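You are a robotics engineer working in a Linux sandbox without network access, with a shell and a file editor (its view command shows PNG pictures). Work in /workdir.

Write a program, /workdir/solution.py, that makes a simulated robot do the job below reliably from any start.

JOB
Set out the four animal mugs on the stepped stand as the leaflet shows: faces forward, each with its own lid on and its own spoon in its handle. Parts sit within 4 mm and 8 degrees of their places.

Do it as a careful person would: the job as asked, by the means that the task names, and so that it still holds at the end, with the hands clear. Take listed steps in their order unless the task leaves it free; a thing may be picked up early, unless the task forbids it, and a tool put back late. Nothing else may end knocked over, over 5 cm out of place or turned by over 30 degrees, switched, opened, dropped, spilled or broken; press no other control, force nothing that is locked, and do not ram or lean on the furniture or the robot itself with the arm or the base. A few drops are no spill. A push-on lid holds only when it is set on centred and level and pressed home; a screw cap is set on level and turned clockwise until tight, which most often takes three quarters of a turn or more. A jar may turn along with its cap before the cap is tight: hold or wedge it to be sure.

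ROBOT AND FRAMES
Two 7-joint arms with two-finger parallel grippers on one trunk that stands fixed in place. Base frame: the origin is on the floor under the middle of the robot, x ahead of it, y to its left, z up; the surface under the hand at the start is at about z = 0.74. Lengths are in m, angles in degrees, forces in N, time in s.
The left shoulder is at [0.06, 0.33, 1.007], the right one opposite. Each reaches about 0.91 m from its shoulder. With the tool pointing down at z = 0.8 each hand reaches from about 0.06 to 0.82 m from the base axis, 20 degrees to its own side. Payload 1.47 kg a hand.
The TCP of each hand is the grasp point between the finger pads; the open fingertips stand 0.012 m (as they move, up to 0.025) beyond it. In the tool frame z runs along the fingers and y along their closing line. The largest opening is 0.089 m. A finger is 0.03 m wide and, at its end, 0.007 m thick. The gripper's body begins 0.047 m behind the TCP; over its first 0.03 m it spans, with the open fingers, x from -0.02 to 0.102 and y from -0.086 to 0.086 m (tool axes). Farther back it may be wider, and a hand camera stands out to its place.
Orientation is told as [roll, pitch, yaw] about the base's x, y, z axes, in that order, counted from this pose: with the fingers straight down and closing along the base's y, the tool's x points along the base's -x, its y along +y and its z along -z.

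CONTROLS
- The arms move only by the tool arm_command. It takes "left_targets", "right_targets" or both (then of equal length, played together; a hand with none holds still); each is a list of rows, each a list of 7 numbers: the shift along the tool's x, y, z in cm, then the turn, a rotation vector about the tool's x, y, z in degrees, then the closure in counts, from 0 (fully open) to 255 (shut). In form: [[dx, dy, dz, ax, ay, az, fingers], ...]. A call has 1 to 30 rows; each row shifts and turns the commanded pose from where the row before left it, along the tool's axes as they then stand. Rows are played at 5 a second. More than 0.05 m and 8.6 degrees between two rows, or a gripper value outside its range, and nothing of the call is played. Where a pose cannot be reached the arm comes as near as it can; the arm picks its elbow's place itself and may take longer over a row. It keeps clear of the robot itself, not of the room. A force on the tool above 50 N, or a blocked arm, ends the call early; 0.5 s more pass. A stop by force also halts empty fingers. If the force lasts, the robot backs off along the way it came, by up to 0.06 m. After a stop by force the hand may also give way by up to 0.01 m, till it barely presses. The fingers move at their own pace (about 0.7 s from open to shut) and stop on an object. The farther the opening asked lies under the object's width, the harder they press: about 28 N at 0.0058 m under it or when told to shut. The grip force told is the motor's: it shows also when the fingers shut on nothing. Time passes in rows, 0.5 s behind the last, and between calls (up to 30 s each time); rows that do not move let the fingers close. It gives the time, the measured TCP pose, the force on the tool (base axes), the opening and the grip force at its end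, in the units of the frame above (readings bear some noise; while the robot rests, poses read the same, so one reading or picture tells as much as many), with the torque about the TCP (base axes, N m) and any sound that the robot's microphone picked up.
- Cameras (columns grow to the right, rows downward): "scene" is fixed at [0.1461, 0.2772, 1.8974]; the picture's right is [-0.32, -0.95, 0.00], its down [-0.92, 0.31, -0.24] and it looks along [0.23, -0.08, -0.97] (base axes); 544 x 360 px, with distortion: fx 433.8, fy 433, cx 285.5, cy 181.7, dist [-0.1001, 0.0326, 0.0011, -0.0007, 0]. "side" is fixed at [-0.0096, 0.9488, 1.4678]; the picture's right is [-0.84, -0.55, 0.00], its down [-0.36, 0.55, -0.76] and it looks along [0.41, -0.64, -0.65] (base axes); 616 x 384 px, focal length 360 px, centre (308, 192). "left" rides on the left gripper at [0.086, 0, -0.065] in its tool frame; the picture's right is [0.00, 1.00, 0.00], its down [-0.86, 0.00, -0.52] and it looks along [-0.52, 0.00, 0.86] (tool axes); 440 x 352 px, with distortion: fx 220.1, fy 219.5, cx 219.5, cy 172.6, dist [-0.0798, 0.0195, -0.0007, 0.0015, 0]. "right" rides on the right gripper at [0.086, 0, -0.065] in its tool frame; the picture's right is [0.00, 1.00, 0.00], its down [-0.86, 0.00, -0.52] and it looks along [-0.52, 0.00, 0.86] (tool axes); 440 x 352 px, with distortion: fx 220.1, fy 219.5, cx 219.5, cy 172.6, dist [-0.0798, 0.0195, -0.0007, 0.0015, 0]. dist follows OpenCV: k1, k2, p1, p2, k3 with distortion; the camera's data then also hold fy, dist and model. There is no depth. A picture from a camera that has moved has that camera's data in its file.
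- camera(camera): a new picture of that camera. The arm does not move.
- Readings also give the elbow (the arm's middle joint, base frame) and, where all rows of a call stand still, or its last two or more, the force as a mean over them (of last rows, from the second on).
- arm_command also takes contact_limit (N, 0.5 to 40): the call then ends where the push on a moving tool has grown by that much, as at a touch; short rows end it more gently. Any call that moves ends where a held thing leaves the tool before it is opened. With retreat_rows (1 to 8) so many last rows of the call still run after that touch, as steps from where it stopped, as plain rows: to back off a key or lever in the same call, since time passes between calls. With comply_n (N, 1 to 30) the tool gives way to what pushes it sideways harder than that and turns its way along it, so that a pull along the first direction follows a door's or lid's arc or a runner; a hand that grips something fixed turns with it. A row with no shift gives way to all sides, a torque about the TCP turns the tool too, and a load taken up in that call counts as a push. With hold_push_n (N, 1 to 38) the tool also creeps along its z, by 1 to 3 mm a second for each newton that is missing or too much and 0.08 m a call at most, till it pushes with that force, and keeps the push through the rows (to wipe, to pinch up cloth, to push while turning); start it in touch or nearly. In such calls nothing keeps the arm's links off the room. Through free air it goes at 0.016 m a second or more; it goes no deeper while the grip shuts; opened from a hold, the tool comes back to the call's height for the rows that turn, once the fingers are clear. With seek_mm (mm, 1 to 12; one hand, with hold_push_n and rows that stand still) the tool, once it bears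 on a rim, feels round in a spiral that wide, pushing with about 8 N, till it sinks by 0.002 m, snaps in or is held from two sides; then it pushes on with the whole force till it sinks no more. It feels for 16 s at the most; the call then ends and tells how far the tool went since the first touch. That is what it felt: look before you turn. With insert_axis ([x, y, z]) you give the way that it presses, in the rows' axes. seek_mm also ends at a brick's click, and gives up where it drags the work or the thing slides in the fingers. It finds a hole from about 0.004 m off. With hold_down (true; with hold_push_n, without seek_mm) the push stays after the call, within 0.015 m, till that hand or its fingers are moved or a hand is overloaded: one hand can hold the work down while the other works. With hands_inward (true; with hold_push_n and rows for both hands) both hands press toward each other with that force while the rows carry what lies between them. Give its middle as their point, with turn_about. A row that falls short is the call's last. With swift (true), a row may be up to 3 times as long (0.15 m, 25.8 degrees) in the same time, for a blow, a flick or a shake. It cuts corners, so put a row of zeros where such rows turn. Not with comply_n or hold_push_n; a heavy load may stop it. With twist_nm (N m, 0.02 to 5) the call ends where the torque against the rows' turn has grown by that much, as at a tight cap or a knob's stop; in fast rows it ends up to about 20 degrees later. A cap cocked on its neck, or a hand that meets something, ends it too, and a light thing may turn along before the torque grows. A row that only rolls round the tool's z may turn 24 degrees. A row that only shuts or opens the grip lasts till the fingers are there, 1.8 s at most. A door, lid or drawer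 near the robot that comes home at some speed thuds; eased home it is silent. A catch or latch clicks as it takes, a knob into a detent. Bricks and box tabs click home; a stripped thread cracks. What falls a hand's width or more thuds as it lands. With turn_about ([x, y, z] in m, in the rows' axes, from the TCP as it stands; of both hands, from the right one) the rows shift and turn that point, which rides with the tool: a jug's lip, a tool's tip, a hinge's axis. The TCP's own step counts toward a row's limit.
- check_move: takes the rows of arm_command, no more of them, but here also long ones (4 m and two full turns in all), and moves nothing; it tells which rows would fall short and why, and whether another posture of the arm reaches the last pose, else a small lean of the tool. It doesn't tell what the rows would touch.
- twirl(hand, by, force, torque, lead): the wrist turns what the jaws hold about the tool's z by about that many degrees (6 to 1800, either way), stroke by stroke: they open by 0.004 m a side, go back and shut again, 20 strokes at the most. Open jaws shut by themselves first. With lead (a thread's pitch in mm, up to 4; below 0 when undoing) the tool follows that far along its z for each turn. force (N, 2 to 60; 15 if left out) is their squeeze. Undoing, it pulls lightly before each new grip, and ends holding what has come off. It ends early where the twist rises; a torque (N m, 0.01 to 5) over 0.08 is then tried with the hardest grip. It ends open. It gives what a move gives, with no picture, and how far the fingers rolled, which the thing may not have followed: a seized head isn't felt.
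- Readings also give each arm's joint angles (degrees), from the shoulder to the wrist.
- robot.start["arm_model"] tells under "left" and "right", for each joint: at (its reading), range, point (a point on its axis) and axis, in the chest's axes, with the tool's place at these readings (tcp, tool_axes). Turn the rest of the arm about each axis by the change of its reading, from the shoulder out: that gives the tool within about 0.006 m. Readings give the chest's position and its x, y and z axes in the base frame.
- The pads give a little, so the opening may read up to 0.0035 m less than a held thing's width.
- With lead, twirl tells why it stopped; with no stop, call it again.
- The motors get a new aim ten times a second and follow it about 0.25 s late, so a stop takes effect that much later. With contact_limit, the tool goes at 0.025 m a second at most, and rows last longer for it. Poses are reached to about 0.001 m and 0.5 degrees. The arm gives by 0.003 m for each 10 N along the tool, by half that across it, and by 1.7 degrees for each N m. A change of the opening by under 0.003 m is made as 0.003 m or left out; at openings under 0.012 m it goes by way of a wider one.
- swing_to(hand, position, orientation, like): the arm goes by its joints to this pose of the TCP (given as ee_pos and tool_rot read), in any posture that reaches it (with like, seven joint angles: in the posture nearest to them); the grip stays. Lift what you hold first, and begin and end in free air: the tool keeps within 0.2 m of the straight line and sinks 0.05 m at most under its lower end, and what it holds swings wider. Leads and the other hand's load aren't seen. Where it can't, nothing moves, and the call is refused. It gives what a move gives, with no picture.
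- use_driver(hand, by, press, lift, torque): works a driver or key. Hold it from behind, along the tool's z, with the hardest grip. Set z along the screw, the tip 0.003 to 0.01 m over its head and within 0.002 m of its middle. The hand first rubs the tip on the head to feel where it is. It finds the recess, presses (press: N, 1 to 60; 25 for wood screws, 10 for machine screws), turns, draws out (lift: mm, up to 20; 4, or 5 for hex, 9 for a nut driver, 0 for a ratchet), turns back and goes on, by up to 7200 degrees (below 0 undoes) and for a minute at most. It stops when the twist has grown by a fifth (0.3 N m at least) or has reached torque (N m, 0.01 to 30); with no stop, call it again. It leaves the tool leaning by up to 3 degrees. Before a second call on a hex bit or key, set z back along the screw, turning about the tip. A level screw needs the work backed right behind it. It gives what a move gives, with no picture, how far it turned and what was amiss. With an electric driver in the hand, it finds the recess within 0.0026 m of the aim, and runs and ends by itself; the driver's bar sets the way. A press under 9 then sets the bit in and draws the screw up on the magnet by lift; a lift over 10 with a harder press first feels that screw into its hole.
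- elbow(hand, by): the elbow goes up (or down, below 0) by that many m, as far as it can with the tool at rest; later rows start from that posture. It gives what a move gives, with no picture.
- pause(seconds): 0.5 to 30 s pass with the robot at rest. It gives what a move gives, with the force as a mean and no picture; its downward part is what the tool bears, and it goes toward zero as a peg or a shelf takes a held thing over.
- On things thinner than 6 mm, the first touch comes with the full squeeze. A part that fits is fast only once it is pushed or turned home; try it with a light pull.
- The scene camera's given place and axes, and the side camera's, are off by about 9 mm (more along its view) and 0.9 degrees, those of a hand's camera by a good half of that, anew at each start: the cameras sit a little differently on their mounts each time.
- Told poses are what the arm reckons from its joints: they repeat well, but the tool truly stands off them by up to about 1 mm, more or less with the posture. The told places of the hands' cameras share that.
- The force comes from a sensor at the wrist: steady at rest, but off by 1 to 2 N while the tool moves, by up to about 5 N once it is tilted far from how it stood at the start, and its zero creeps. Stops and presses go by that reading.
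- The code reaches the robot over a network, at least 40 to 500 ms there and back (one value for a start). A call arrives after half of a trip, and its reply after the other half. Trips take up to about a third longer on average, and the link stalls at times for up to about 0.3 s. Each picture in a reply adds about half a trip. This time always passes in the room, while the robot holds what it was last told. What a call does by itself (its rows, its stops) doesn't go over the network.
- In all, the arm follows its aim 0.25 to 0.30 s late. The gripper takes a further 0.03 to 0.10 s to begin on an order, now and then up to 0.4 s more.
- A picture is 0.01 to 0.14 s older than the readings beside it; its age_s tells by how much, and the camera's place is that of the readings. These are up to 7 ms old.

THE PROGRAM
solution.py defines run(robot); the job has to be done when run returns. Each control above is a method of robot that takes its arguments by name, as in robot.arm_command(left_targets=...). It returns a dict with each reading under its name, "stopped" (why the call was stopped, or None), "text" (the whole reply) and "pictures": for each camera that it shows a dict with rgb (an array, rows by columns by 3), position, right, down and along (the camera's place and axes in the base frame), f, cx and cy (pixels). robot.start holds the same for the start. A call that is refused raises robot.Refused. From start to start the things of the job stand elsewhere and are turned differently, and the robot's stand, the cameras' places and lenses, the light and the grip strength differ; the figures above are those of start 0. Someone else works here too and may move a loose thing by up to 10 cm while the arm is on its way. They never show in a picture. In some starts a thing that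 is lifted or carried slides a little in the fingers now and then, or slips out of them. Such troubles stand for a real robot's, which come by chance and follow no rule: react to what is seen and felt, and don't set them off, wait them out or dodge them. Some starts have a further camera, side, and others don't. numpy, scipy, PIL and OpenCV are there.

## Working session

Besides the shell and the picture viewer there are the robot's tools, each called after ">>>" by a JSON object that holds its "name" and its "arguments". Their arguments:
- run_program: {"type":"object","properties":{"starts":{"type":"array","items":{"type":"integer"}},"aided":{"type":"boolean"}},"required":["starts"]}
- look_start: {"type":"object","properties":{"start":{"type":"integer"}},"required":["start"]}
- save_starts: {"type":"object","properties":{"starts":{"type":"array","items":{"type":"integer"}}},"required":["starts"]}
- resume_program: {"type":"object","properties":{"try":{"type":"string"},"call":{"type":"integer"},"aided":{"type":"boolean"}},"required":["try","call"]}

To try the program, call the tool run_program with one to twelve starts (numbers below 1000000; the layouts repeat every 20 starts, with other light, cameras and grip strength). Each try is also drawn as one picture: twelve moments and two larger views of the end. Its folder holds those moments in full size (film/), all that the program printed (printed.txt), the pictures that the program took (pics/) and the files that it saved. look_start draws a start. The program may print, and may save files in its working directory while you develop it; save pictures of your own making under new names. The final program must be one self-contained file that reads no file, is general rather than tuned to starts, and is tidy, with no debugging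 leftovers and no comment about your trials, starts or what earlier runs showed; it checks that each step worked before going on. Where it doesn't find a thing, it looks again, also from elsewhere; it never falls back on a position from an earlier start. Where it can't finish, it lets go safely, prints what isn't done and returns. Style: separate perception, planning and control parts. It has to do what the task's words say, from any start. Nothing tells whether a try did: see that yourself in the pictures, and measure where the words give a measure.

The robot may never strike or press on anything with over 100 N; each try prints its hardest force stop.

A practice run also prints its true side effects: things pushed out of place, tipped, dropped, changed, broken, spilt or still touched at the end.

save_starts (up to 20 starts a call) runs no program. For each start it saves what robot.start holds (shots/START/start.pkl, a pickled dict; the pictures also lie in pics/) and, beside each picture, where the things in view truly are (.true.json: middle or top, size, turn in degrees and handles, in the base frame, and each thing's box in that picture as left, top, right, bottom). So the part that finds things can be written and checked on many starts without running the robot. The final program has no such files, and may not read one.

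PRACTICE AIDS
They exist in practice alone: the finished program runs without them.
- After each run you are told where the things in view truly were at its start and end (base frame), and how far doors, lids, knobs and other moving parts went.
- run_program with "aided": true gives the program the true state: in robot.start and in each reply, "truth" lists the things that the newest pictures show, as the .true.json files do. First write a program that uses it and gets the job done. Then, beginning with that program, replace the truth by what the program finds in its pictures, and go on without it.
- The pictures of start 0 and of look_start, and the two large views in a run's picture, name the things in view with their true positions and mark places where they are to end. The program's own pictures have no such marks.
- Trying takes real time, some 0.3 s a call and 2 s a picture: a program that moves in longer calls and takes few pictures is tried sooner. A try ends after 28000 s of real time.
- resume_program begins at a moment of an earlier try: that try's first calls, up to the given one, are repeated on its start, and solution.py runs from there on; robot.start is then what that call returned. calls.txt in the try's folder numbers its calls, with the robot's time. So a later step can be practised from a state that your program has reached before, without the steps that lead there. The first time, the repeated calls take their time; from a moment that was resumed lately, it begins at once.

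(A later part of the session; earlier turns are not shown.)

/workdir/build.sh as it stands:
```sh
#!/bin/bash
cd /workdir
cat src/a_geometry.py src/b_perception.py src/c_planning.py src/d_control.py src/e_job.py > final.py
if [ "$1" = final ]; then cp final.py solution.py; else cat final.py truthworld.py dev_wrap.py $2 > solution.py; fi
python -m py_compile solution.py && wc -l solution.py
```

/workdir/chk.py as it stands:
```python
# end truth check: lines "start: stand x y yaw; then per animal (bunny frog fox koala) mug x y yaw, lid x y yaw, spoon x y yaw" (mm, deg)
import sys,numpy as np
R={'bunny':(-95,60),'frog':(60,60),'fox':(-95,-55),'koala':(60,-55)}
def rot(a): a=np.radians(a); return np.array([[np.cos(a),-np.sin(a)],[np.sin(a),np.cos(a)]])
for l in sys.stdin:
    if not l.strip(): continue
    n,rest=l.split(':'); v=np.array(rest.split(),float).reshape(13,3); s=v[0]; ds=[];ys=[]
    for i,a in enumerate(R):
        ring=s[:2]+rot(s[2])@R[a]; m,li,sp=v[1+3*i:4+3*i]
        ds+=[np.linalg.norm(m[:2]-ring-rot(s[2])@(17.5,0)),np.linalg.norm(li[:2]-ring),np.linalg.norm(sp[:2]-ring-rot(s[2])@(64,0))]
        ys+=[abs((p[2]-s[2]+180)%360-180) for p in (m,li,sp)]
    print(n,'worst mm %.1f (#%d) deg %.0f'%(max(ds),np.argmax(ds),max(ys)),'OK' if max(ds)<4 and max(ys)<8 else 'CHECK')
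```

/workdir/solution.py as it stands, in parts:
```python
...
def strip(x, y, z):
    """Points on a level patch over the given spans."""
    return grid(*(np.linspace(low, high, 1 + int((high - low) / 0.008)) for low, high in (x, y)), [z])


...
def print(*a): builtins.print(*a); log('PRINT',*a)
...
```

>>> {"name": "run_program", "arguments": {"starts": [8510,8521,8543,8566,8588,8609,8632,8654,8675,8696,8718,8739]}}

```text
start 8510: the program ran to its end; ended at 778 s after 482 calls; force stops 0; side effects: none; picture: runs/053_start8510/film.png
truly, at the start (base frame, m): stepped mug stand middle [0.558, 0.202, 0.773], turned -92.0 degrees; bunny mug middle [0.754, 0.369, 0.776], turned 10.0 degrees; bunny lid middle [0.601, -0.122, 0.762], turned -91.0 degrees; pink china spoon middle [0.722, -0.087, 0.803], turned -74.0 degrees; frog mug middle [0.791, 0.542, 0.776], turned 55.0 degrees; frog lid middle [0.522, -0.013, 0.758], turned 179.0 degrees; green china spoon middle [0.75, -0.187, 0.803], turned -74.0 degrees; fox mug middle [0.613, 0.684, 0.776], turned 110.0 degrees; fox lid middle [0.491, -0.131, 0.758], turned -111.0 degrees; orange china spoon middle [0.736, -0.137, 0.803], turned -74.0 degrees; koala mug middle [0.546, 0.544, 0.776], turned 171.0 degrees; koala lid middle [0.519, -0.271, 0.758], turned 113.0 degrees; grey china spoon middle [0.708, -0.037, 0.803], turned -74.0 degrees; spoon block middle [0.73, -0.111, 0.758], turned -74.0 degrees
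truly, at the end (base frame, m): stepped mug stand middle [0.558, 0.202, 0.773], turned -92.0 degrees; bunny mug middle [0.621, 0.276, 0.838], turned -93.0 degrees; bunny lid middle [0.622, 0.294, 0.889], turned -94.0 degrees; pink china spoon middle [0.618, 0.229, 0.877], turned -92.0 degrees; frog mug middle [0.616, 0.122, 0.838], turned -91.0 degrees; frog lid middle [0.617, 0.14, 0.885], turned -92.0 degrees; green china spoon middle [0.616, 0.077, 0.877], turned -92.0 degrees; fox mug middle [0.506, 0.28, 0.8], turned -92.0 degrees; fox lid middle [0.506, 0.297, 0.847], turned -93.0 degrees; orange china spoon middle [0.504, 0.233, 0.839], turned -92.0 degrees; koala mug middle [0.501, 0.125, 0.8], turned -92.0 degrees; koala lid middle [0.502, 0.143, 0.847], turned -92.0 degrees; grey china spoon middle [0.499, 0.077, 0.839], turned -92.0 degrees
All parts are in their places.

start 8521: the program ran to its end; ended at 805 s after 462 calls; force stops 0; side effects: none; picture: runs/053_start8521/film.png
truly, at the start (base frame, m): stepped mug stand middle [0.403, 0.19, 0.773], turned 4.0 degrees; bunny mug middle [0.291, 0.486, 0.776], turned -119.0 degrees; bunny lid middle [0.393, -0.208, 0.762], turned 0.0 degrees; pink china spoon middle [0.488, -0.04, 0.803], turned -93.0 degrees; frog mug middle [0.511, 0.625, 0.776], turned -161.0 degrees; frog lid middle [0.267, -0.025, 0.758], turned -90.0 degrees; green china spoon middle [0.483, -0.144, 0.803], turned -93.0 degrees; fox mug middle [0.547, 0.44, 0.776], turned 109.0 degrees; fox lid middle [0.579, -0.038, 0.758], turned -3.0 degrees; orange china spoon middle [0.485, -0.092, 0.803], turned -93.0 degrees; koala mug middle [0.315, 0.669, 0.776], turned -174.0 degrees; koala lid middle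 [0.386, -0.018, 0.758], turned -90.0 degrees; grey china spoon middle [0.491, 0.012, 0.803], turned -93.0 degrees; spoon block middle [0.488, -0.066, 0.758], turned -93.0 degrees; mug display leaflet middle [0.737, 0.11, 0.873], turned -90.0 degrees
truly, at the end (base frame, m): stepped mug stand middle [0.403, 0.19, 0.773], turned 4.0 degrees; bunny mug middle [0.321, 0.245, 0.838], turned 4.0 degrees; bunny lid middle [0.302, 0.244, 0.889], turned 4.0 degrees; pink china spoon middle [0.367, 0.249, 0.877], turned 4.0 degrees; frog mug middle [0.475, 0.256, 0.838], turned 5.0 degrees; frog lid middle [0.458, 0.256, 0.885], turned 4.0 degrees; green china spoon middle [0.521, 0.26, 0.877], turned 4.0 degrees; fox mug middle [0.33, 0.129, 0.8], turned 3.0 degrees; fox lid middle [0.314, 0.128, 0.847], turned 2.0 degrees; orange china spoon middle [0.377, 0.131, 0.839], turned 4.0 degrees; koala mug middle [0.485, 0.141, 0.8], turned 4.0 degrees; koala lid middle [0.469, 0.14, 0.847], turned 4.0 degrees; grey china spoon middle [0.532, 0.145, 0.839], turned 4.0 degrees; red glass pane middle [0.355, -0.645, 0.794], turned -90.0 degrees; red glass pane middle [0.355, -0.725, 0.794], turned -90.0 degrees; red glass pane middle [0.355, -0.805, 0.794], turned -90.0 degrees
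All parts are in their places.

start 8543: the program ran to its end; ended at 642 s after 422 calls; force stops 0; side effects: none; picture: runs/053_start8543/film.png
truly, at the start (base frame, m): stepped mug stand middle [0.385, 0.16, 0.773], turned -90.0 degrees; bunny mug middle [0.273, 0.386, 0.776], turned -94.0 degrees; bunny lid middle [0.573, 0.027, 0.762], turned -43.0 degrees; pink china spoon middle [0.452, -0.098, 0.803], turned -101.0 degrees; frog mug middle [0.444, 0.543, 0.776], turned -53.0 degrees; frog lid middle [0.323, -0.111, 0.758], turned -35.0 degrees; green china spoon middle [0.432, -0.2, 0.803], turned -101.0 degrees; fox mug middle [0.583, 0.392, 0.776], turned 39.0 degrees; fox lid middle [0.563, -0.089, 0.758], turned -5.0 degrees; orange china spoon middle [0.442, -0.149, 0.803], turned -101.0 degrees; koala mug middle [0.295, 0.539, 0.776], turned 64.0 degrees; koala lid middle [0.298, -0.252, 0.758], turned -117.0 degrees; grey china spoon middle [0.461, -0.047, 0.803], turned -101.0 degrees; spoon block middle [0.448, -0.123, 0.758], turned -101.0 degrees; mug display leaflet middle [0.754, 0.071, 0.873], turned -92.0 degrees
truly, at the end (base frame, m): stepped mug stand middle [0.385, 0.16, 0.773], turned -90.0 degrees; bunny mug middle [0.444, 0.237, 0.838], turned -91.0 degrees; bunny lid middle [0.445, 0.256, 0.889], turned -91.0 degrees; pink china spoon middle [0.445, 0.19, 0.877], turned -90.0 degrees; frog mug middle [0.444, 0.083, 0.838], turned -90.0 degrees; frog lid middle [0.444, 0.101, 0.885], turned -90.0 degrees; green china spoon middle [0.444, 0.037, 0.877], turned -90.0 degrees; fox mug middle [0.331, 0.238, 0.8], turned -90.0 degrees; fox lid middle [0.331, 0.256, 0.847], turned -90.0 degrees;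 orange china spoon middle [0.33, 0.192, 0.839], turned -90.0 degrees; koala mug middle [0.33, 0.083, 0.8], turned -90.0 degrees; koala lid middle [0.33, 0.101, 0.847], turned -90.0 degrees; grey china spoon middle [0.33, 0.036, 0.839], turned -90.0 degrees; red glass pane middle [0.355, -0.695, 0.794], turned -90.0 degrees; red glass pane middle [0.355, -0.775, 0.794], turned -90.0 degrees; red glass pane middle [0.355, -0.855, 0.794], turned -90.0 degrees
All parts are in their places.

start 8566: the program ran to its end; ended at 744 s after 434 calls; force stops 0; side effects: none; picture: runs/053_start8566/film.png
truly, at the start (base frame, m): stepped mug stand middle [0.562, 0.244, 0.773], turned -11.0 degrees; bunny mug middle [0.381, 0.515, 0.776], turned -110.0 degrees; bunny lid middle [0.497, -0.113, 0.762], turned -130.0 degrees; pink china spoon middle [0.649, -0.028, 0.803], turned -99.0 degrees; frog mug middle [0.656, 0.609, 0.776], turned -148.0 degrees; frog lid middle [0.371, 0.031, 0.758], turned -89.0 degrees; green china spoon middle [0.633, -0.13, 0.803], turned -99.0 degrees; fox mug middle [0.529, 0.547, 0.776], turned -85.0 degrees; fox lid middle [0.376, -0.085, 0.758], turned -69.0 degrees; orange china spoon middle [0.641, -0.079, 0.803], turned -99.0 degrees; koala mug middle [0.444, 0.713, 0.776], turned -36.0 degrees; koala lid middle [0.541, 0.024, 0.758], turned -98.0 degrees; grey china spoon middle [0.658, 0.024, 0.803], turned -99.0 degrees; spoon block middle [0.647, -0.054, 0.758], turned -99.0 degrees
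truly, at the end (base frame, m): stepped mug stand middle [0.562, 0.244, 0.773], turned -11.0 degrees; bunny mug middle [0.498, 0.318, 0.838], turned -11.0 degrees; bunny lid middle [0.481, 0.321, 0.889], turned -11.0 degrees; pink china spoon middle [0.544, 0.309, 0.877], turned -11.0 degrees; frog mug middle [0.65, 0.288, 0.838], turned -12.0 degrees; frog lid middle [0.634, 0.292, 0.885], turned -11.0 degrees; green china spoon middle [0.696, 0.278, 0.877], turned -11.0 degrees; fox mug middle [0.475, 0.205, 0.8], turned -11.0 degrees; fox lid middle [0.457, 0.207, 0.847], turned -12.0 degrees; orange china spoon middle [0.52, 0.195, 0.839], turned -11.0 degrees; koala mug middle [0.628, 0.176, 0.8], turned -10.0 degrees; koala lid middle [0.612, 0.179, 0.847], turned -11.0 degrees; grey china spoon middle [0.673, 0.168, 0.839], turned -11.0 degrees; red glass pane middle [0.455, -0.675, 0.794], turned -90.0 degrees; red glass pane middle [0.455, -0.595, 0.794], turned -90.0 degrees; red glass pane middle [0.455, -0.755, 0.794], turned -90.0 degrees
All parts are in their places.

start 8588: the program ran to its end; ended at 770 s after 469 calls; force stops 0; side effects: none; picture: runs/053_start8588/film.png
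truly, at the start (base frame, m): stepped mug stand middle [0.407, 0.249, 0.773], turned 88.0 degrees; bunny mug middle [0.475, 0.523, 0.776], turned -118.0 degrees; bunny lid middle [0.47, -0.03, 0.762], turned -126.0 degrees; pink china spoon middle [0.576, 0.031, 0.803], turned -89.0 degrees; frog mug middle [0.539, 0.672, 0.776], turned 27.0 degrees; frog lid middle [0.307, 0.016, 0.758], turned -88.0 degrees; green china spoon middle [0.577, -0.073, 0.803], turned -89.0 degrees; fox mug middle [0.622, 0.42, 0.776], turned -105.0 degrees; fox lid middle [0.509, -0.24, 0.758], turned -90.0 degrees; orange china spoon middle [0.577, -0.021, 0.803], turned -89.0 degrees; koala mug middle [0.351, 0.629, 0.776], turned -82.0 degrees; koala lid middle [0.618, 0.248, 0.758], turned 78.0 degrees; grey china spoon middle [0.576, 0.083, 0.803], turned -89.0 degrees; spoon block middle [0.578, 0.005, 0.758], turned -89.0 degrees; mug display leaflet middle [0.812, 0.112, 0.873], turned -94.0 degrees
truly, at the end (base frame, m): stepped mug stand middle [0.407, 0.249, 0.773], turned 88.0 degrees; bunny mug middle [0.344, 0.174, 0.838], turned 87.0 degrees; bunny lid middle [0.343, 0.157, 0.889], turned 88.0 degrees; pink china spoon middle [0.346, 0.22, 0.877], turned 87.0 degrees; frog mug middle [0.351, 0.329, 0.838], turned 87.0 degrees; frog lid middle [0.351, 0.311, 0.885], turned 87.0 degrees; green china spoon middle [0.354, 0.375, 0.877], turned 88.0 degrees; fox mug middle [0.459, 0.169, 0.8], turned 87.0 degrees; fox lid middle [0.459, 0.15, 0.847], turned 86.0 degrees; orange china spoon middle [0.462, 0.215, 0.839], turned 87.0 degrees; koala mug middle [0.465, 0.324, 0.8], turned 87.0 degrees; koala lid middle [0.464, 0.306, 0.847], turned 88.0 degrees; grey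 china spoon middle [0.467, 0.371, 0.839], turned 87.0 degrees; red glass pane middle [0.405, -0.675, 0.794], turned -90.0 degrees; red glass pane middle [0.405, -0.595, 0.794], turned -90.0 degrees; red glass pane middle [0.405, -0.755, 0.794], turned -90.0 degrees
All parts are in their places.

start 8609: the program ran to its end; ended at 905 s after 459 calls; force stops 0; side effects: none; picture: runs/053_start8609/film.png
truly, at the start (base frame, m): stepped mug stand middle [0.491, 0.306, 0.773], turned -174.0 degrees; bunny mug middle [0.267, 0.376, 0.776], turned 83.0 degrees; bunny lid middle [0.424, -0.072, 0.762], turned -75.0 degrees; pink china spoon middle [0.557, 0.064, 0.803], turned -109.0 degrees; frog mug middle [0.497, 0.694, 0.776], turned 166.0 degrees; frog lid middle [0.278, 0.08, 0.758], turned -93.0 degrees; green china spoon middle [0.523, -0.034, 0.803], turned -109.0 degrees; fox mug middle [0.562, 0.534, 0.776], turned 134.0 degrees; fox lid middle [0.314, -0.056, 0.758], turned -178.0 degrees; orange china spoon middle [0.54, 0.015, 0.803], turned -109.0 degrees; koala mug middle [0.31, 0.653, 0.776], turned -109.0 degrees; koala lid middle [0.396, 0.044, 0.758], turned -83.0 degrees; grey china spoon middle [0.574, 0.113, 0.803], turned -109.0 degrees; spoon block middle [0.55, 0.039, 0.758], turned -109.0 degrees
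truly, at the end (base frame, m): stepped mug stand middle [0.491, 0.306, 0.773], turned -174.0 degrees; bunny mug middle [0.576, 0.254, 0.838], turned -174.0 degrees; bunny lid middle [0.592, 0.256, 0.889], turned -173.0 degrees; pink china spoon middle [0.529, 0.249, 0.877], turned -174.0 degrees; frog mug middle [0.42, 0.238, 0.838], turned -174.0 degrees; frog lid middle [0.439, 0.24, 0.885], turned -173.0 degrees; green china spoon middle [0.374, 0.234, 0.877], turned -174.0 degrees; fox mug middle [0.563, 0.369, 0.8], turned -174.0 degrees; fox lid middle [0.58, 0.371, 0.847], turned -175.0 degrees; orange china spoon middle [0.517, 0.365, 0.839], turned -174.0 degrees; koala mug middle [0.407, 0.353, 0.8], turned -174.0 degrees; koala lid middle [0.425, 0.355, 0.847], turned -173.0 degrees; grey china spoon middle [0.361, 0.347, 0.839], turned -174.0 degrees; red glass pane middle [0.355, -0.625, 0.794], turned -90.0 degrees; red glass pane middle [0.355, -0.705, 0.794], turned -90.0 degrees; red glass pane middle [0.355, -0.545, 0.794], turned -90.0 degrees
All parts are in their places.

start 8632: the program ran to its end; ended at 736 s after 457 calls; force stops 0; side effects: none; picture: runs/053_start8632/film.png
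truly, at the start (base frame, m): stepped mug stand middle [0.383, 0.203, 0.773], turned -91.0 degrees; bunny mug middle [0.402, 0.49, 0.776], turned -4.0 degrees; bunny lid middle [0.579, 0.117, 0.762], turned 85.0 degrees; pink china spoon middle [0.489, -0.064, 0.803], turned -90.0 degrees; frog mug middle [0.441, 0.669, 0.776], turned -127.0 degrees; frog lid middle [0.26, -0.142, 0.758], turned 80.0 degrees; green china spoon middle [0.489, -0.168, 0.803], turned -90.0 degrees; fox mug middle [0.565, 0.481, 0.776], turned 13.0 degrees; fox lid middle [0.375, -0.151, 0.758], turned -130.0 degrees; orange china spoon middle [0.489, -0.116, 0.803], turned -90.0 degrees; koala mug middle [0.25, 0.695, 0.776], turned 78.0 degrees; koala lid middle [0.371, -0.026, 0.758], turned -79.0 degrees; grey china spoon middle [0.489, -0.012, 0.803], turned -90.0 degrees; spoon block middle [0.49, -0.09, 0.758], turned -90.0 degrees; mug display leaflet middle [0.761, 0.272, 0.873], turned -85.0 degrees
truly, at the end (base frame, m): stepped mug stand middle [0.383, 0.203, 0.773], turned -91.0 degrees; bunny mug middle [0.445, 0.279, 0.838], turned -91.0 degrees; bunny lid middle [0.446, 0.297, 0.889], turned -92.0 degrees; pink china spoon middle [0.443, 0.233, 0.877], turned -91.0 degrees; frog mug middle [0.443, 0.124, 0.838], turned -91.0 degrees; frog lid middle [0.445, 0.142, 0.885], turned -91.0 degrees; green china spoon middle [0.442, 0.078, 0.877], turned -92.0 degrees; fox mug middle [0.331, 0.282, 0.8], turned -91.0 degrees; fox lid middle [0.332, 0.3, 0.847], turned -91.0 degrees; orange china spoon middle [0.33, 0.235, 0.839], turned -91.0 degrees; koala mug middle [0.327, 0.126, 0.8], turned -93.0 degrees; koala lid middle [0.329, 0.144, 0.847], turned -93.0 degrees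; grey china spoon middle [0.324, 0.08, 0.839], turned -92.0 degrees; red glass pane middle [0.355, -0.645, 0.794], turned -90.0 degrees; red glass pane middle [0.355, -0.725, 0.794], turned -90.0 degrees; teal glass pane middle [0.455, -0.645, 0.794], turned -90.0 degrees
All parts are in their places.

start 8654: the program ran to its end; ended at 761 s after 458 calls; force stops 0; side effects: none; picture: runs/053_start8654/film.png
truly, at the start (base frame, m): stepped mug stand middle [0.482, 0.203, 0.773], turned -94.0 degrees; bunny mug middle [0.296, 0.429, 0.776], turned 165.0 degrees; bunny lid middle [0.416, -0.273, 0.762], turned -81.0 degrees; pink china spoon middle [0.517, -0.075, 0.803], turned -73.0 degrees; frog mug middle [0.424, 0.715, 0.776], turned 131.0 degrees; frog lid middle [0.275, -0.013, 0.758], turned -74.0 degrees; green china spoon middle [0.547, -0.174, 0.803], turned -73.0 degrees; fox mug middle [0.602, 0.457, 0.776], turned 77.0 degrees; fox lid middle [0.288, -0.271, 0.758], turned -98.0 degrees; orange china spoon middle [0.532, -0.125, 0.803], turned -73.0 degrees; koala mug middle [0.457, 0.509, 0.776], turned 164.0 degrees; koala lid middle [0.401, -0.03, 0.758], turned -74.0 degrees; grey china spoon middle [0.502, -0.025, 0.803], turned -73.0 degrees; spoon block middle [0.526, -0.099, 0.758], turned -73.0 degrees; mug display leaflet middle [0.735, 0.099, 0.873], turned -90.0 degrees
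truly, at the end (base frame, m): stepped mug stand middle [0.482, 0.203, 0.773], turned -94.0 degrees; bunny mug middle [0.548, 0.278, 0.838], turned -95.0 degrees; bunny lid middle [0.55, 0.296, 0.889], turned -95.0 degrees; pink china spoon middle [0.544, 0.232, 0.877], turned -94.0 degrees; frog mug middle [0.537, 0.122, 0.838], turned -93.0 degrees; frog lid middle [0.538, 0.139, 0.885], turned -95.0 degrees; green china spoon middle [0.533, 0.075, 0.877], turned -94.0 degrees; fox mug middle [0.431, 0.285, 0.8], turned -95.0 degrees; fox lid middle [0.433, 0.303, 0.847], turned -95.0 degrees; orange china spoon middle [0.427, 0.238, 0.839], turned -95.0 degrees; koala mug middle [0.422, 0.129, 0.8], turned -95.0 degrees; koala lid middle [0.424, 0.148, 0.847], turned -95.0 degrees; grey china spoon middle [0.417, 0.083, 0.839], turned -94.0 degrees; red glass pane middle [0.355, -0.645, 0.794], turned -90.0 degrees; red glass pane middle [0.355, -0.725, 0.794], turned -90.0 degrees; red glass pane middle [0.355, -0.805, 0.794], turned -90.0 degrees
All parts are in their places.

start 8675: the program ran to its end; ended at 724 s after 447 calls; force stops 0; side effects: none; picture: runs/053_start8675/film.png
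truly, at the start (base frame, m): stepped mug stand middle [0.429, 0.178, 0.773], turned -7.0 degrees; bunny mug middle [0.315, 0.397, 0.776], turned -124.0 degrees; bunny lid middle [0.305, -0.311, 0.762], turned 85.0 degrees; pink china spoon middle [0.473, -0.098, 0.803], turned -88.0 degrees; frog mug middle [0.434, 0.596, 0.776], turned -100.0 degrees; frog lid middle [0.589, -0.133, 0.758], turned 111.0 degrees; green china spoon middle [0.477, -0.202, 0.803], turned -88.0 degrees; fox mug middle [0.506, 0.387, 0.776], turned -175.0 degrees; fox lid middle [0.37, -0.141, 0.758], turned 30.0 degrees; orange china spoon middle [0.475, -0.15, 0.803], turned -88.0 degrees; koala mug middle [0.293, 0.602, 0.776], turned 109.0 degrees; koala lid middle [0.281, -0.02, 0.758], turned 177.0 degrees; grey china spoon middle [0.472, -0.046, 0.803], turned -88.0 degrees; spoon block middle [0.476, -0.124, 0.758], turned -88.0 degrees; mug display leaflet middle [0.711, 0.174, 0.873], turned -92.0 degrees
truly, at the end (base frame, m): stepped mug stand middle [0.429, 0.178, 0.773], turned -7.0 degrees; bunny mug middle [0.36, 0.247, 0.838], turned -8.0 degrees; bunny lid middle [0.341, 0.249, 0.889], turned -8.0 degrees; pink china spoon middle [0.406, 0.24, 0.877], turned -7.0 degrees; frog mug middle [0.514, 0.228, 0.838], turned -6.0 degrees; frog lid middle [0.496, 0.23, 0.885], turned -6.0 degrees; green china spoon middle [0.56, 0.224, 0.877], turned -6.0 degrees; fox mug middle [0.346, 0.132, 0.8], turned -9.0 degrees; fox lid middle [0.329, 0.135, 0.847], turned -9.0 degrees; orange china spoon middle [0.392, 0.125, 0.839], turned -7.0 degrees; koala mug middle [0.5, 0.114, 0.8], turned -8.0 degrees; koala lid middle [0.483, 0.117, 0.847], turned -8.0 degrees; grey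 china spoon middle [0.546, 0.107, 0.839], turned -7.0 degrees; red glass pane middle [0.355, -0.695, 0.794], turned -90.0 degrees; red glass pane middle [0.355, -0.775, 0.794], turned -90.0 degrees; red glass pane middle [0.355, -0.855, 0.794], turned -90.0 degrees
All parts are in their places.

start 8696: the program ran to its end; ended at 653 s after 437 calls; force stops 0; side effects: none; picture: runs/053_start8696/film.png
truly, at the start (base frame, m): stepped mug stand middle [0.401, 0.299, 0.773], turned -80.0 degrees; bunny mug middle [0.608, 0.572, 0.776], turned -175.0 degrees; bunny lid middle [0.446, -0.076, 0.762], turned -76.0 degrees; pink china spoon middle [0.609, 0.099, 0.803], turned -100.0 degrees; frog mug middle [0.515, 0.735, 0.776], turned 31.0 degrees; frog lid middle [0.408, 0.058, 0.758], turned -10.0 degrees; green china spoon middle [0.591, -0.003, 0.803], turned -100.0 degrees; fox mug middle [0.634, 0.359, 0.776], turned -18.0 degrees; fox lid middle [0.32, -0.094, 0.758], turned -79.0 degrees; orange china spoon middle [0.6, 0.048, 0.803], turned -100.0 degrees; koala mug middle [0.384, 0.581, 0.776], turned 151.0 degrees; koala lid middle [0.432, -0.203, 0.758], turned 18.0 degrees; grey china spoon middle [0.618, 0.15, 0.803], turned -100.0 degrees; spoon block middle [0.606, 0.073, 0.758], turned -100.0 degrees
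truly, at the end (base frame, m): stepped mug stand middle [0.401, 0.299, 0.773], turned -80.0 degrees; bunny mug middle [0.447, 0.386, 0.838], turned -81.0 degrees; bunny lid middle [0.444, 0.404, 0.889], turned -81.0 degrees; pink china spoon middle [0.454, 0.341, 0.877], turned -81.0 degrees; frog mug middle [0.473, 0.231, 0.838], turned -80.0 degrees; frog lid middle [0.471, 0.249, 0.885], turned -81.0 degrees; green china spoon middle [0.481, 0.185, 0.877], turned -81.0 degrees; fox mug middle [0.334, 0.367, 0.8], turned -80.0 degrees; fox lid middle [0.331, 0.386, 0.847], turned -80.0 degrees; orange china spoon middle [0.341, 0.322, 0.839], turned -80.0 degrees; koala mug middle [0.359, 0.214, 0.8], turned -80.0 degrees; koala lid middle [0.357, 0.231, 0.847], turned -81.0 degrees; grey china spoon middle [0.367, 0.168, 0.839], turned -80.0 degrees; red glass pane middle [0.405, -0.675, 0.794], turned -90.0 degrees; red glass pane middle [0.405, -0.595, 0.794], turned -90.0 degrees; red glass pane middle [0.405, -0.755, 0.794], turned -90.0 degrees
All parts are in their places.

start 8718: the program ran to its end; ended at 710 s after 437 calls; force stops 0; side effects: none; picture: runs/053_start8718/film.png
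truly, at the start (base frame, m): stepped mug stand middle [0.38, 0.202, 0.773], turned -87.0 degrees; bunny mug middle [0.316, 0.457, 0.776], turned -99.0 degrees; bunny lid middle [0.577, 0.252, 0.762], turned -3.0 degrees; pink china spoon middle [0.449, -0.058, 0.803], turned -78.0 degrees; frog mug middle [0.53, 0.625, 0.776], turned -155.0 degrees; frog lid middle [0.282, -0.245, 0.758], turned 52.0 degrees; green china spoon middle [0.471, -0.16, 0.803], turned -78.0 degrees; fox mug middle [0.452, 0.473, 0.776], turned -146.0 degrees; fox lid middle [0.572, -0.167, 0.758], turned 112.0 degrees; orange china spoon middle [0.46, -0.109, 0.803], turned -78.0 degrees; koala mug middle [0.305, 0.658, 0.776], turned 121.0 degrees; koala lid middle [0.307, -0.058, 0.758], turned 67.0 degrees; grey china spoon middle [0.438, -0.007, 0.803], turned -78.0 degrees; spoon block middle [0.456, -0.083, 0.758], turned -78.0 degrees; mug display leaflet middle [0.758, 0.202, 0.873], turned -95.0 degrees
truly, at the end (base frame, m): stepped mug stand middle [0.38, 0.202, 0.773], turned -87.0 degrees; bunny mug middle [0.437, 0.283, 0.838], turned -87.0 degrees; bunny lid middle [0.437, 0.3, 0.889], turned -87.0 degrees; pink china spoon middle [0.439, 0.237, 0.877], turned -87.0 degrees; frog mug middle [0.444, 0.128, 0.838], turned -87.0 degrees; frog lid middle [0.444, 0.145, 0.885], turned -89.0 degrees; green china spoon middle [0.447, 0.081, 0.877], turned -88.0 degrees; fox mug middle [0.321, 0.277, 0.8], turned -88.0 degrees; fox lid middle [0.32, 0.294, 0.847], turned -88.0 degrees; orange china spoon middle [0.322, 0.23, 0.839], turned -88.0 degrees; koala mug middle [0.329, 0.122, 0.8], turned -87.0 degrees; koala lid middle [0.328, 0.14, 0.847], turned -87.0 degrees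; grey china spoon middle [0.331, 0.075, 0.839], turned -87.0 degrees; red glass pane middle [0.355, -0.645, 0.794], turned -90.0 degrees; red glass pane middle [0.355, -0.725, 0.794], turned -90.0 degrees; red glass pane middle [0.355, -0.805, 0.794], turned -90.0 degrees
All parts are in their places.

start 8739: the program ran to its end; ended at 679 s after 442 calls; force stops 0; side effects: none; picture: runs/053_start8739/film.png
truly, at the start (base frame, m): stepped mug stand middle [0.397, 0.163, 0.773], turned -89.0 degrees; bunny mug middle [0.379, 0.442, 0.776], turned 69.0 degrees; bunny lid middle [0.434, -0.22, 0.762], turned -104.0 degrees; pink china spoon middle [0.559, -0.022, 0.803], turned -89.0 degrees; frog mug middle [0.464, 0.603, 0.776], turned -50.0 degrees; frog lid middle [0.326, -0.06, 0.758], turned -111.0 degrees; green china spoon middle [0.561, -0.126, 0.803], turned -89.0 degrees; fox mug middle [0.555, 0.435, 0.776], turned -44.0 degrees; fox lid middle [0.322, -0.202, 0.758], turned 99.0 degrees; orange china spoon middle [0.56, -0.074, 0.803], turned -89.0 degrees; koala mug middle [0.319, 0.597, 0.776], turned 84.0 degrees; koala lid middle [0.463, -0.102, 0.758], turned -73.0 degrees; grey china spoon middle [0.558, 0.03, 0.803], turned -89.0 degrees; spoon block middle [0.561, -0.048, 0.758], turned -89.0 degrees; mug display leaflet middle [0.74, -0.026, 0.873], turned -89.0 degrees
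truly, at the end (base frame, m): stepped mug stand middle [0.397, 0.163, 0.773], turned -89.0 degrees; bunny mug middle [0.457, 0.242, 0.838], turned -89.0 degrees; bunny lid middle [0.458, 0.26, 0.889], turned -89.0 degrees; pink china spoon middle [0.458, 0.195, 0.877], turned -89.0 degrees; frog mug middle [0.458, 0.086, 0.838], turned -90.0 degrees; frog lid middle [0.458, 0.103, 0.885], turned -91.0 degrees; green china spoon middle [0.458, 0.039, 0.877], turned -89.0 degrees; fox mug middle [0.34, 0.24, 0.8], turned -89.0 degrees; fox lid middle [0.34, 0.258, 0.847], turned -89.0 degrees; orange china spoon middle [0.341, 0.194, 0.839], turned -90.0 degrees; koala mug middle [0.343, 0.084, 0.8], turned -91.0 degrees; koala lid middle [0.344, 0.102, 0.847], turned -91.0 degrees; grey china spoon middle [0.343, 0.038, 0.839], turned -90.0 degrees
All parts are in their places.
```

```bash
cd /workdir && cat > end053.txt <<'EOF'
8510: 558 202 -92  621 276 -93 622 294 -94 618 229 -92  616 122 -91 617 140 -92 616 77 -92  506 280 -92 506 297 -93 504 233 -92  501 125 -92 502 143 -92 499 77 -92
8521: 403 190 4  321 245 4 302 244 4 367 249 4  475 256 5 458 256 4 521 260 4  330 129 3 314 128 2 377 131 4  485 141 4 469 140 4 532 145 4
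8543: 385 160 -90  444 237 -91 445 256 -91 445 190 -90  444 83 -90 444 101 -90 444 37 -90  331 238 -90 331 256 -90 330 192 -90  330 83 -90 330 101 -90 330 36 -90
8566: 562 244 -11  498 318 -11 481 321 -11 544 309 -11  650 288 -12 634 292 -11 696 278 -11  475 205 -11 457 207 -12 520 195 -11  628 176 -10 612 179 -11 673 168 -11
8588: 407 249 88  344 174 87 343 157 88 346 220 87  351 329 87 351 311 87 354 375 88  459 169 87 459 150 86 462 215 87  465 324 87 464 306 88 467 371 87
8609: 491 306 -174  576 254 -174 592 256 -173 529 249 -174  420 238 -174 439 240 -173 374 234 -174  563 369 -174 580 371 -175 517 365 -174  407 353 -174 425 355 -173 361 347 -174
8632: 383 203 -91  445 279 -91 446 297 -92 443 233 -91  443 124 -91 445 142 -91 442 78 -92  331 282 -91 332 300 -91 330 235 -91  327 126 -93 329 144 -93 324 80 -92
8654: 482 203 -94  548 278 -95 550 296 -95 544 232 -94  537 122 -93 538 139 -95 533 75 -94  431 285 -95 433 303 -95 427 238 -95  422 129 -95 424 148 -95 417 83 -94
8675: 429 178 -7  360 247 -8 341 249 -8 406 240 -7  514 228 -6 496 230 -6 560 224 -6  346 132 -9 329 135 -9 392 125 -7  500 114 -8 483 117 -8 546 107 -7
8696: 401 299 -80  447 386 -81 444 404 -81 454 341 -81  473 231 -80 471 249 -81 481 185 -81  334 367 -80 331 386 -80 341 322 -80  359 214 -80 357 231 -81 367 168 -80
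8718: 380 202 -87  437 283 -87 437 300 -87 439 237 -87  444 128 -87 444 145 -89 447 81 -88  321 277 -88 320 294 -88 322 230 -88  329 122 -87 328 140 -87 331 75 -87
8739: 397 163 -89  457 242 -89 458 260 -89 458 195 -89  458 86 -90 458 103 -91 458 39 -89  340 240 -89 340 258 -89 341 194 -90  343 84 -91 344 102 -91 343 38 -90
EOF
python chk.py < end053.txt; python odd.py 053 | cut -c1-130 | grep -v "TRUE worst" | head -70
```

```text
8510 worst mm 3.0 (#11) deg 2 OK
8521 worst mm 2.4 (#10) deg 2 OK
8543 worst mm 1.4 (#5) deg 1 OK
8566 worst mm 1.7 (#4) deg 1 OK
8588 worst mm 2.6 (#5) deg 2 OK
8609 worst mm 1.7 (#0) deg 1 OK
8632 worst mm 3.1 (#4) deg 2 OK
8654 worst mm 2.9 (#1) deg 1 OK
8675 worst mm 2.2 (#8) deg 2 OK
8696 worst mm 3.1 (#7) deg 1 OK
8718 worst mm 2.1 (#1) deg 2 OK
8739 worst mm 2.8 (#1) deg 2 OK
== runs/053_start8510
 n176 p41 measure frog lid FAIL m-0.05 d[ 0. -0. 0.]
 SETBACK move n178 p41: the frog lid was not as expected
 n186 p43 measure frog lid FAIL m0.02 d[ 0. -0. 0.]
 n186 p43 FIND_AGAIN frog lid d[71.4 19.4 0. -0. 0. 0.1]
== runs/053_start8521
== runs/053_start8543
== runs/053_start8566
== runs/053_start8588
 STOP 77 frog_mug:move/reach_for stopped in row 2 (left hand): the force on the tool changed by as much as was asked; the commande
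 n79 p19 measure frog mug FAIL m0.07 d[ 0. -0. -0.]
 SETBACK move n81 p19: the frog mug was not as expected
 n90 p21 measure frog mug FAIL m0.03 d[ 0. -0. -0.]
 n90 p21 FIND_AGAIN frog mug d[ 33. -57.5 0. -0. 0. -4.9]
== runs/053_start8609
  glare [0.01, 0.06]
== runs/053_start8632
 STOP 81 frog_mug:move/set_down stopped in row 2 (left hand): the held thing left the tool; the commanded pose is now the measured
 SETBACK move n86 p19: the frog mug was not as expected
 n96 p21 measure frog mug FAIL m0.07 d[-0. 0. -0.]
 n96 p21 FIND_AGAIN frog mug d[-30.3 -6.5 -0. -0. 0. -16. ]
== runs/053_start8654
 n248 p55 measure koala lid FAIL m-0.01 d[0. 0. 0.]
 SETBACK move n250 p55: the koala lid was not as expected
 n258 p57 measure koala lid FAIL m0.00 d[0. 0. 0.]
 n258 p57 FIND_AGAIN koala lid d[ -36. -49.8 -0. 0. 0. -173.9]
== runs/053_start8675
== runs/053_start8696
== runs/053_start8718
  glare [0.0, 0.07]
== runs/053_start8739
```

```bash
cd /workdir && ./build.sh final && python - <<'EOF'
import ast,re,collections
src=open('solution.py').read(); tree=ast.parse(src)
words=collections.Counter(re.findall(r'[A-Za-z_]\w*',src))
names=[]
for n in ast.walk(tree):
    if isinstance(n,(ast.FunctionDef,ast.ClassDef)): names.append(n.name)
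    if isinstance(n,ast.Name) and isinstance(n.ctx,ast.Store): names.append(n.id)
    if isinstance(n,ast.Attribute) and isinstance(n.ctx,ast.Store): names.append(n.attr)
    if isinstance(n,ast.alias): names.append((n.asname or n.name).split('.')[0])
print('used once:',sorted({n for n in names if words[n]<2}))
print('io:',re.findall(r'open\(|pickle|truth|np\.load|imread|imwrite|sleep|TODO|debug',src))
print('prints:',[l.strip() for l in src.splitlines() if 'print(' in l])
print('long:',sum(len(l)>120 for l in src.splitlines()))
EOF
grep -n -i "trial\|start [0-9]\|earlier run\|tried" solution.py | head
```

```text
2408 solution.py
used once: ['__str__']
io: []
prints: ['print(f"Not in place: the {part} ({reason})")', 'print("All parts are in their places.")', 'print(f"Cannot go on: {trouble}")']
long: 0
```

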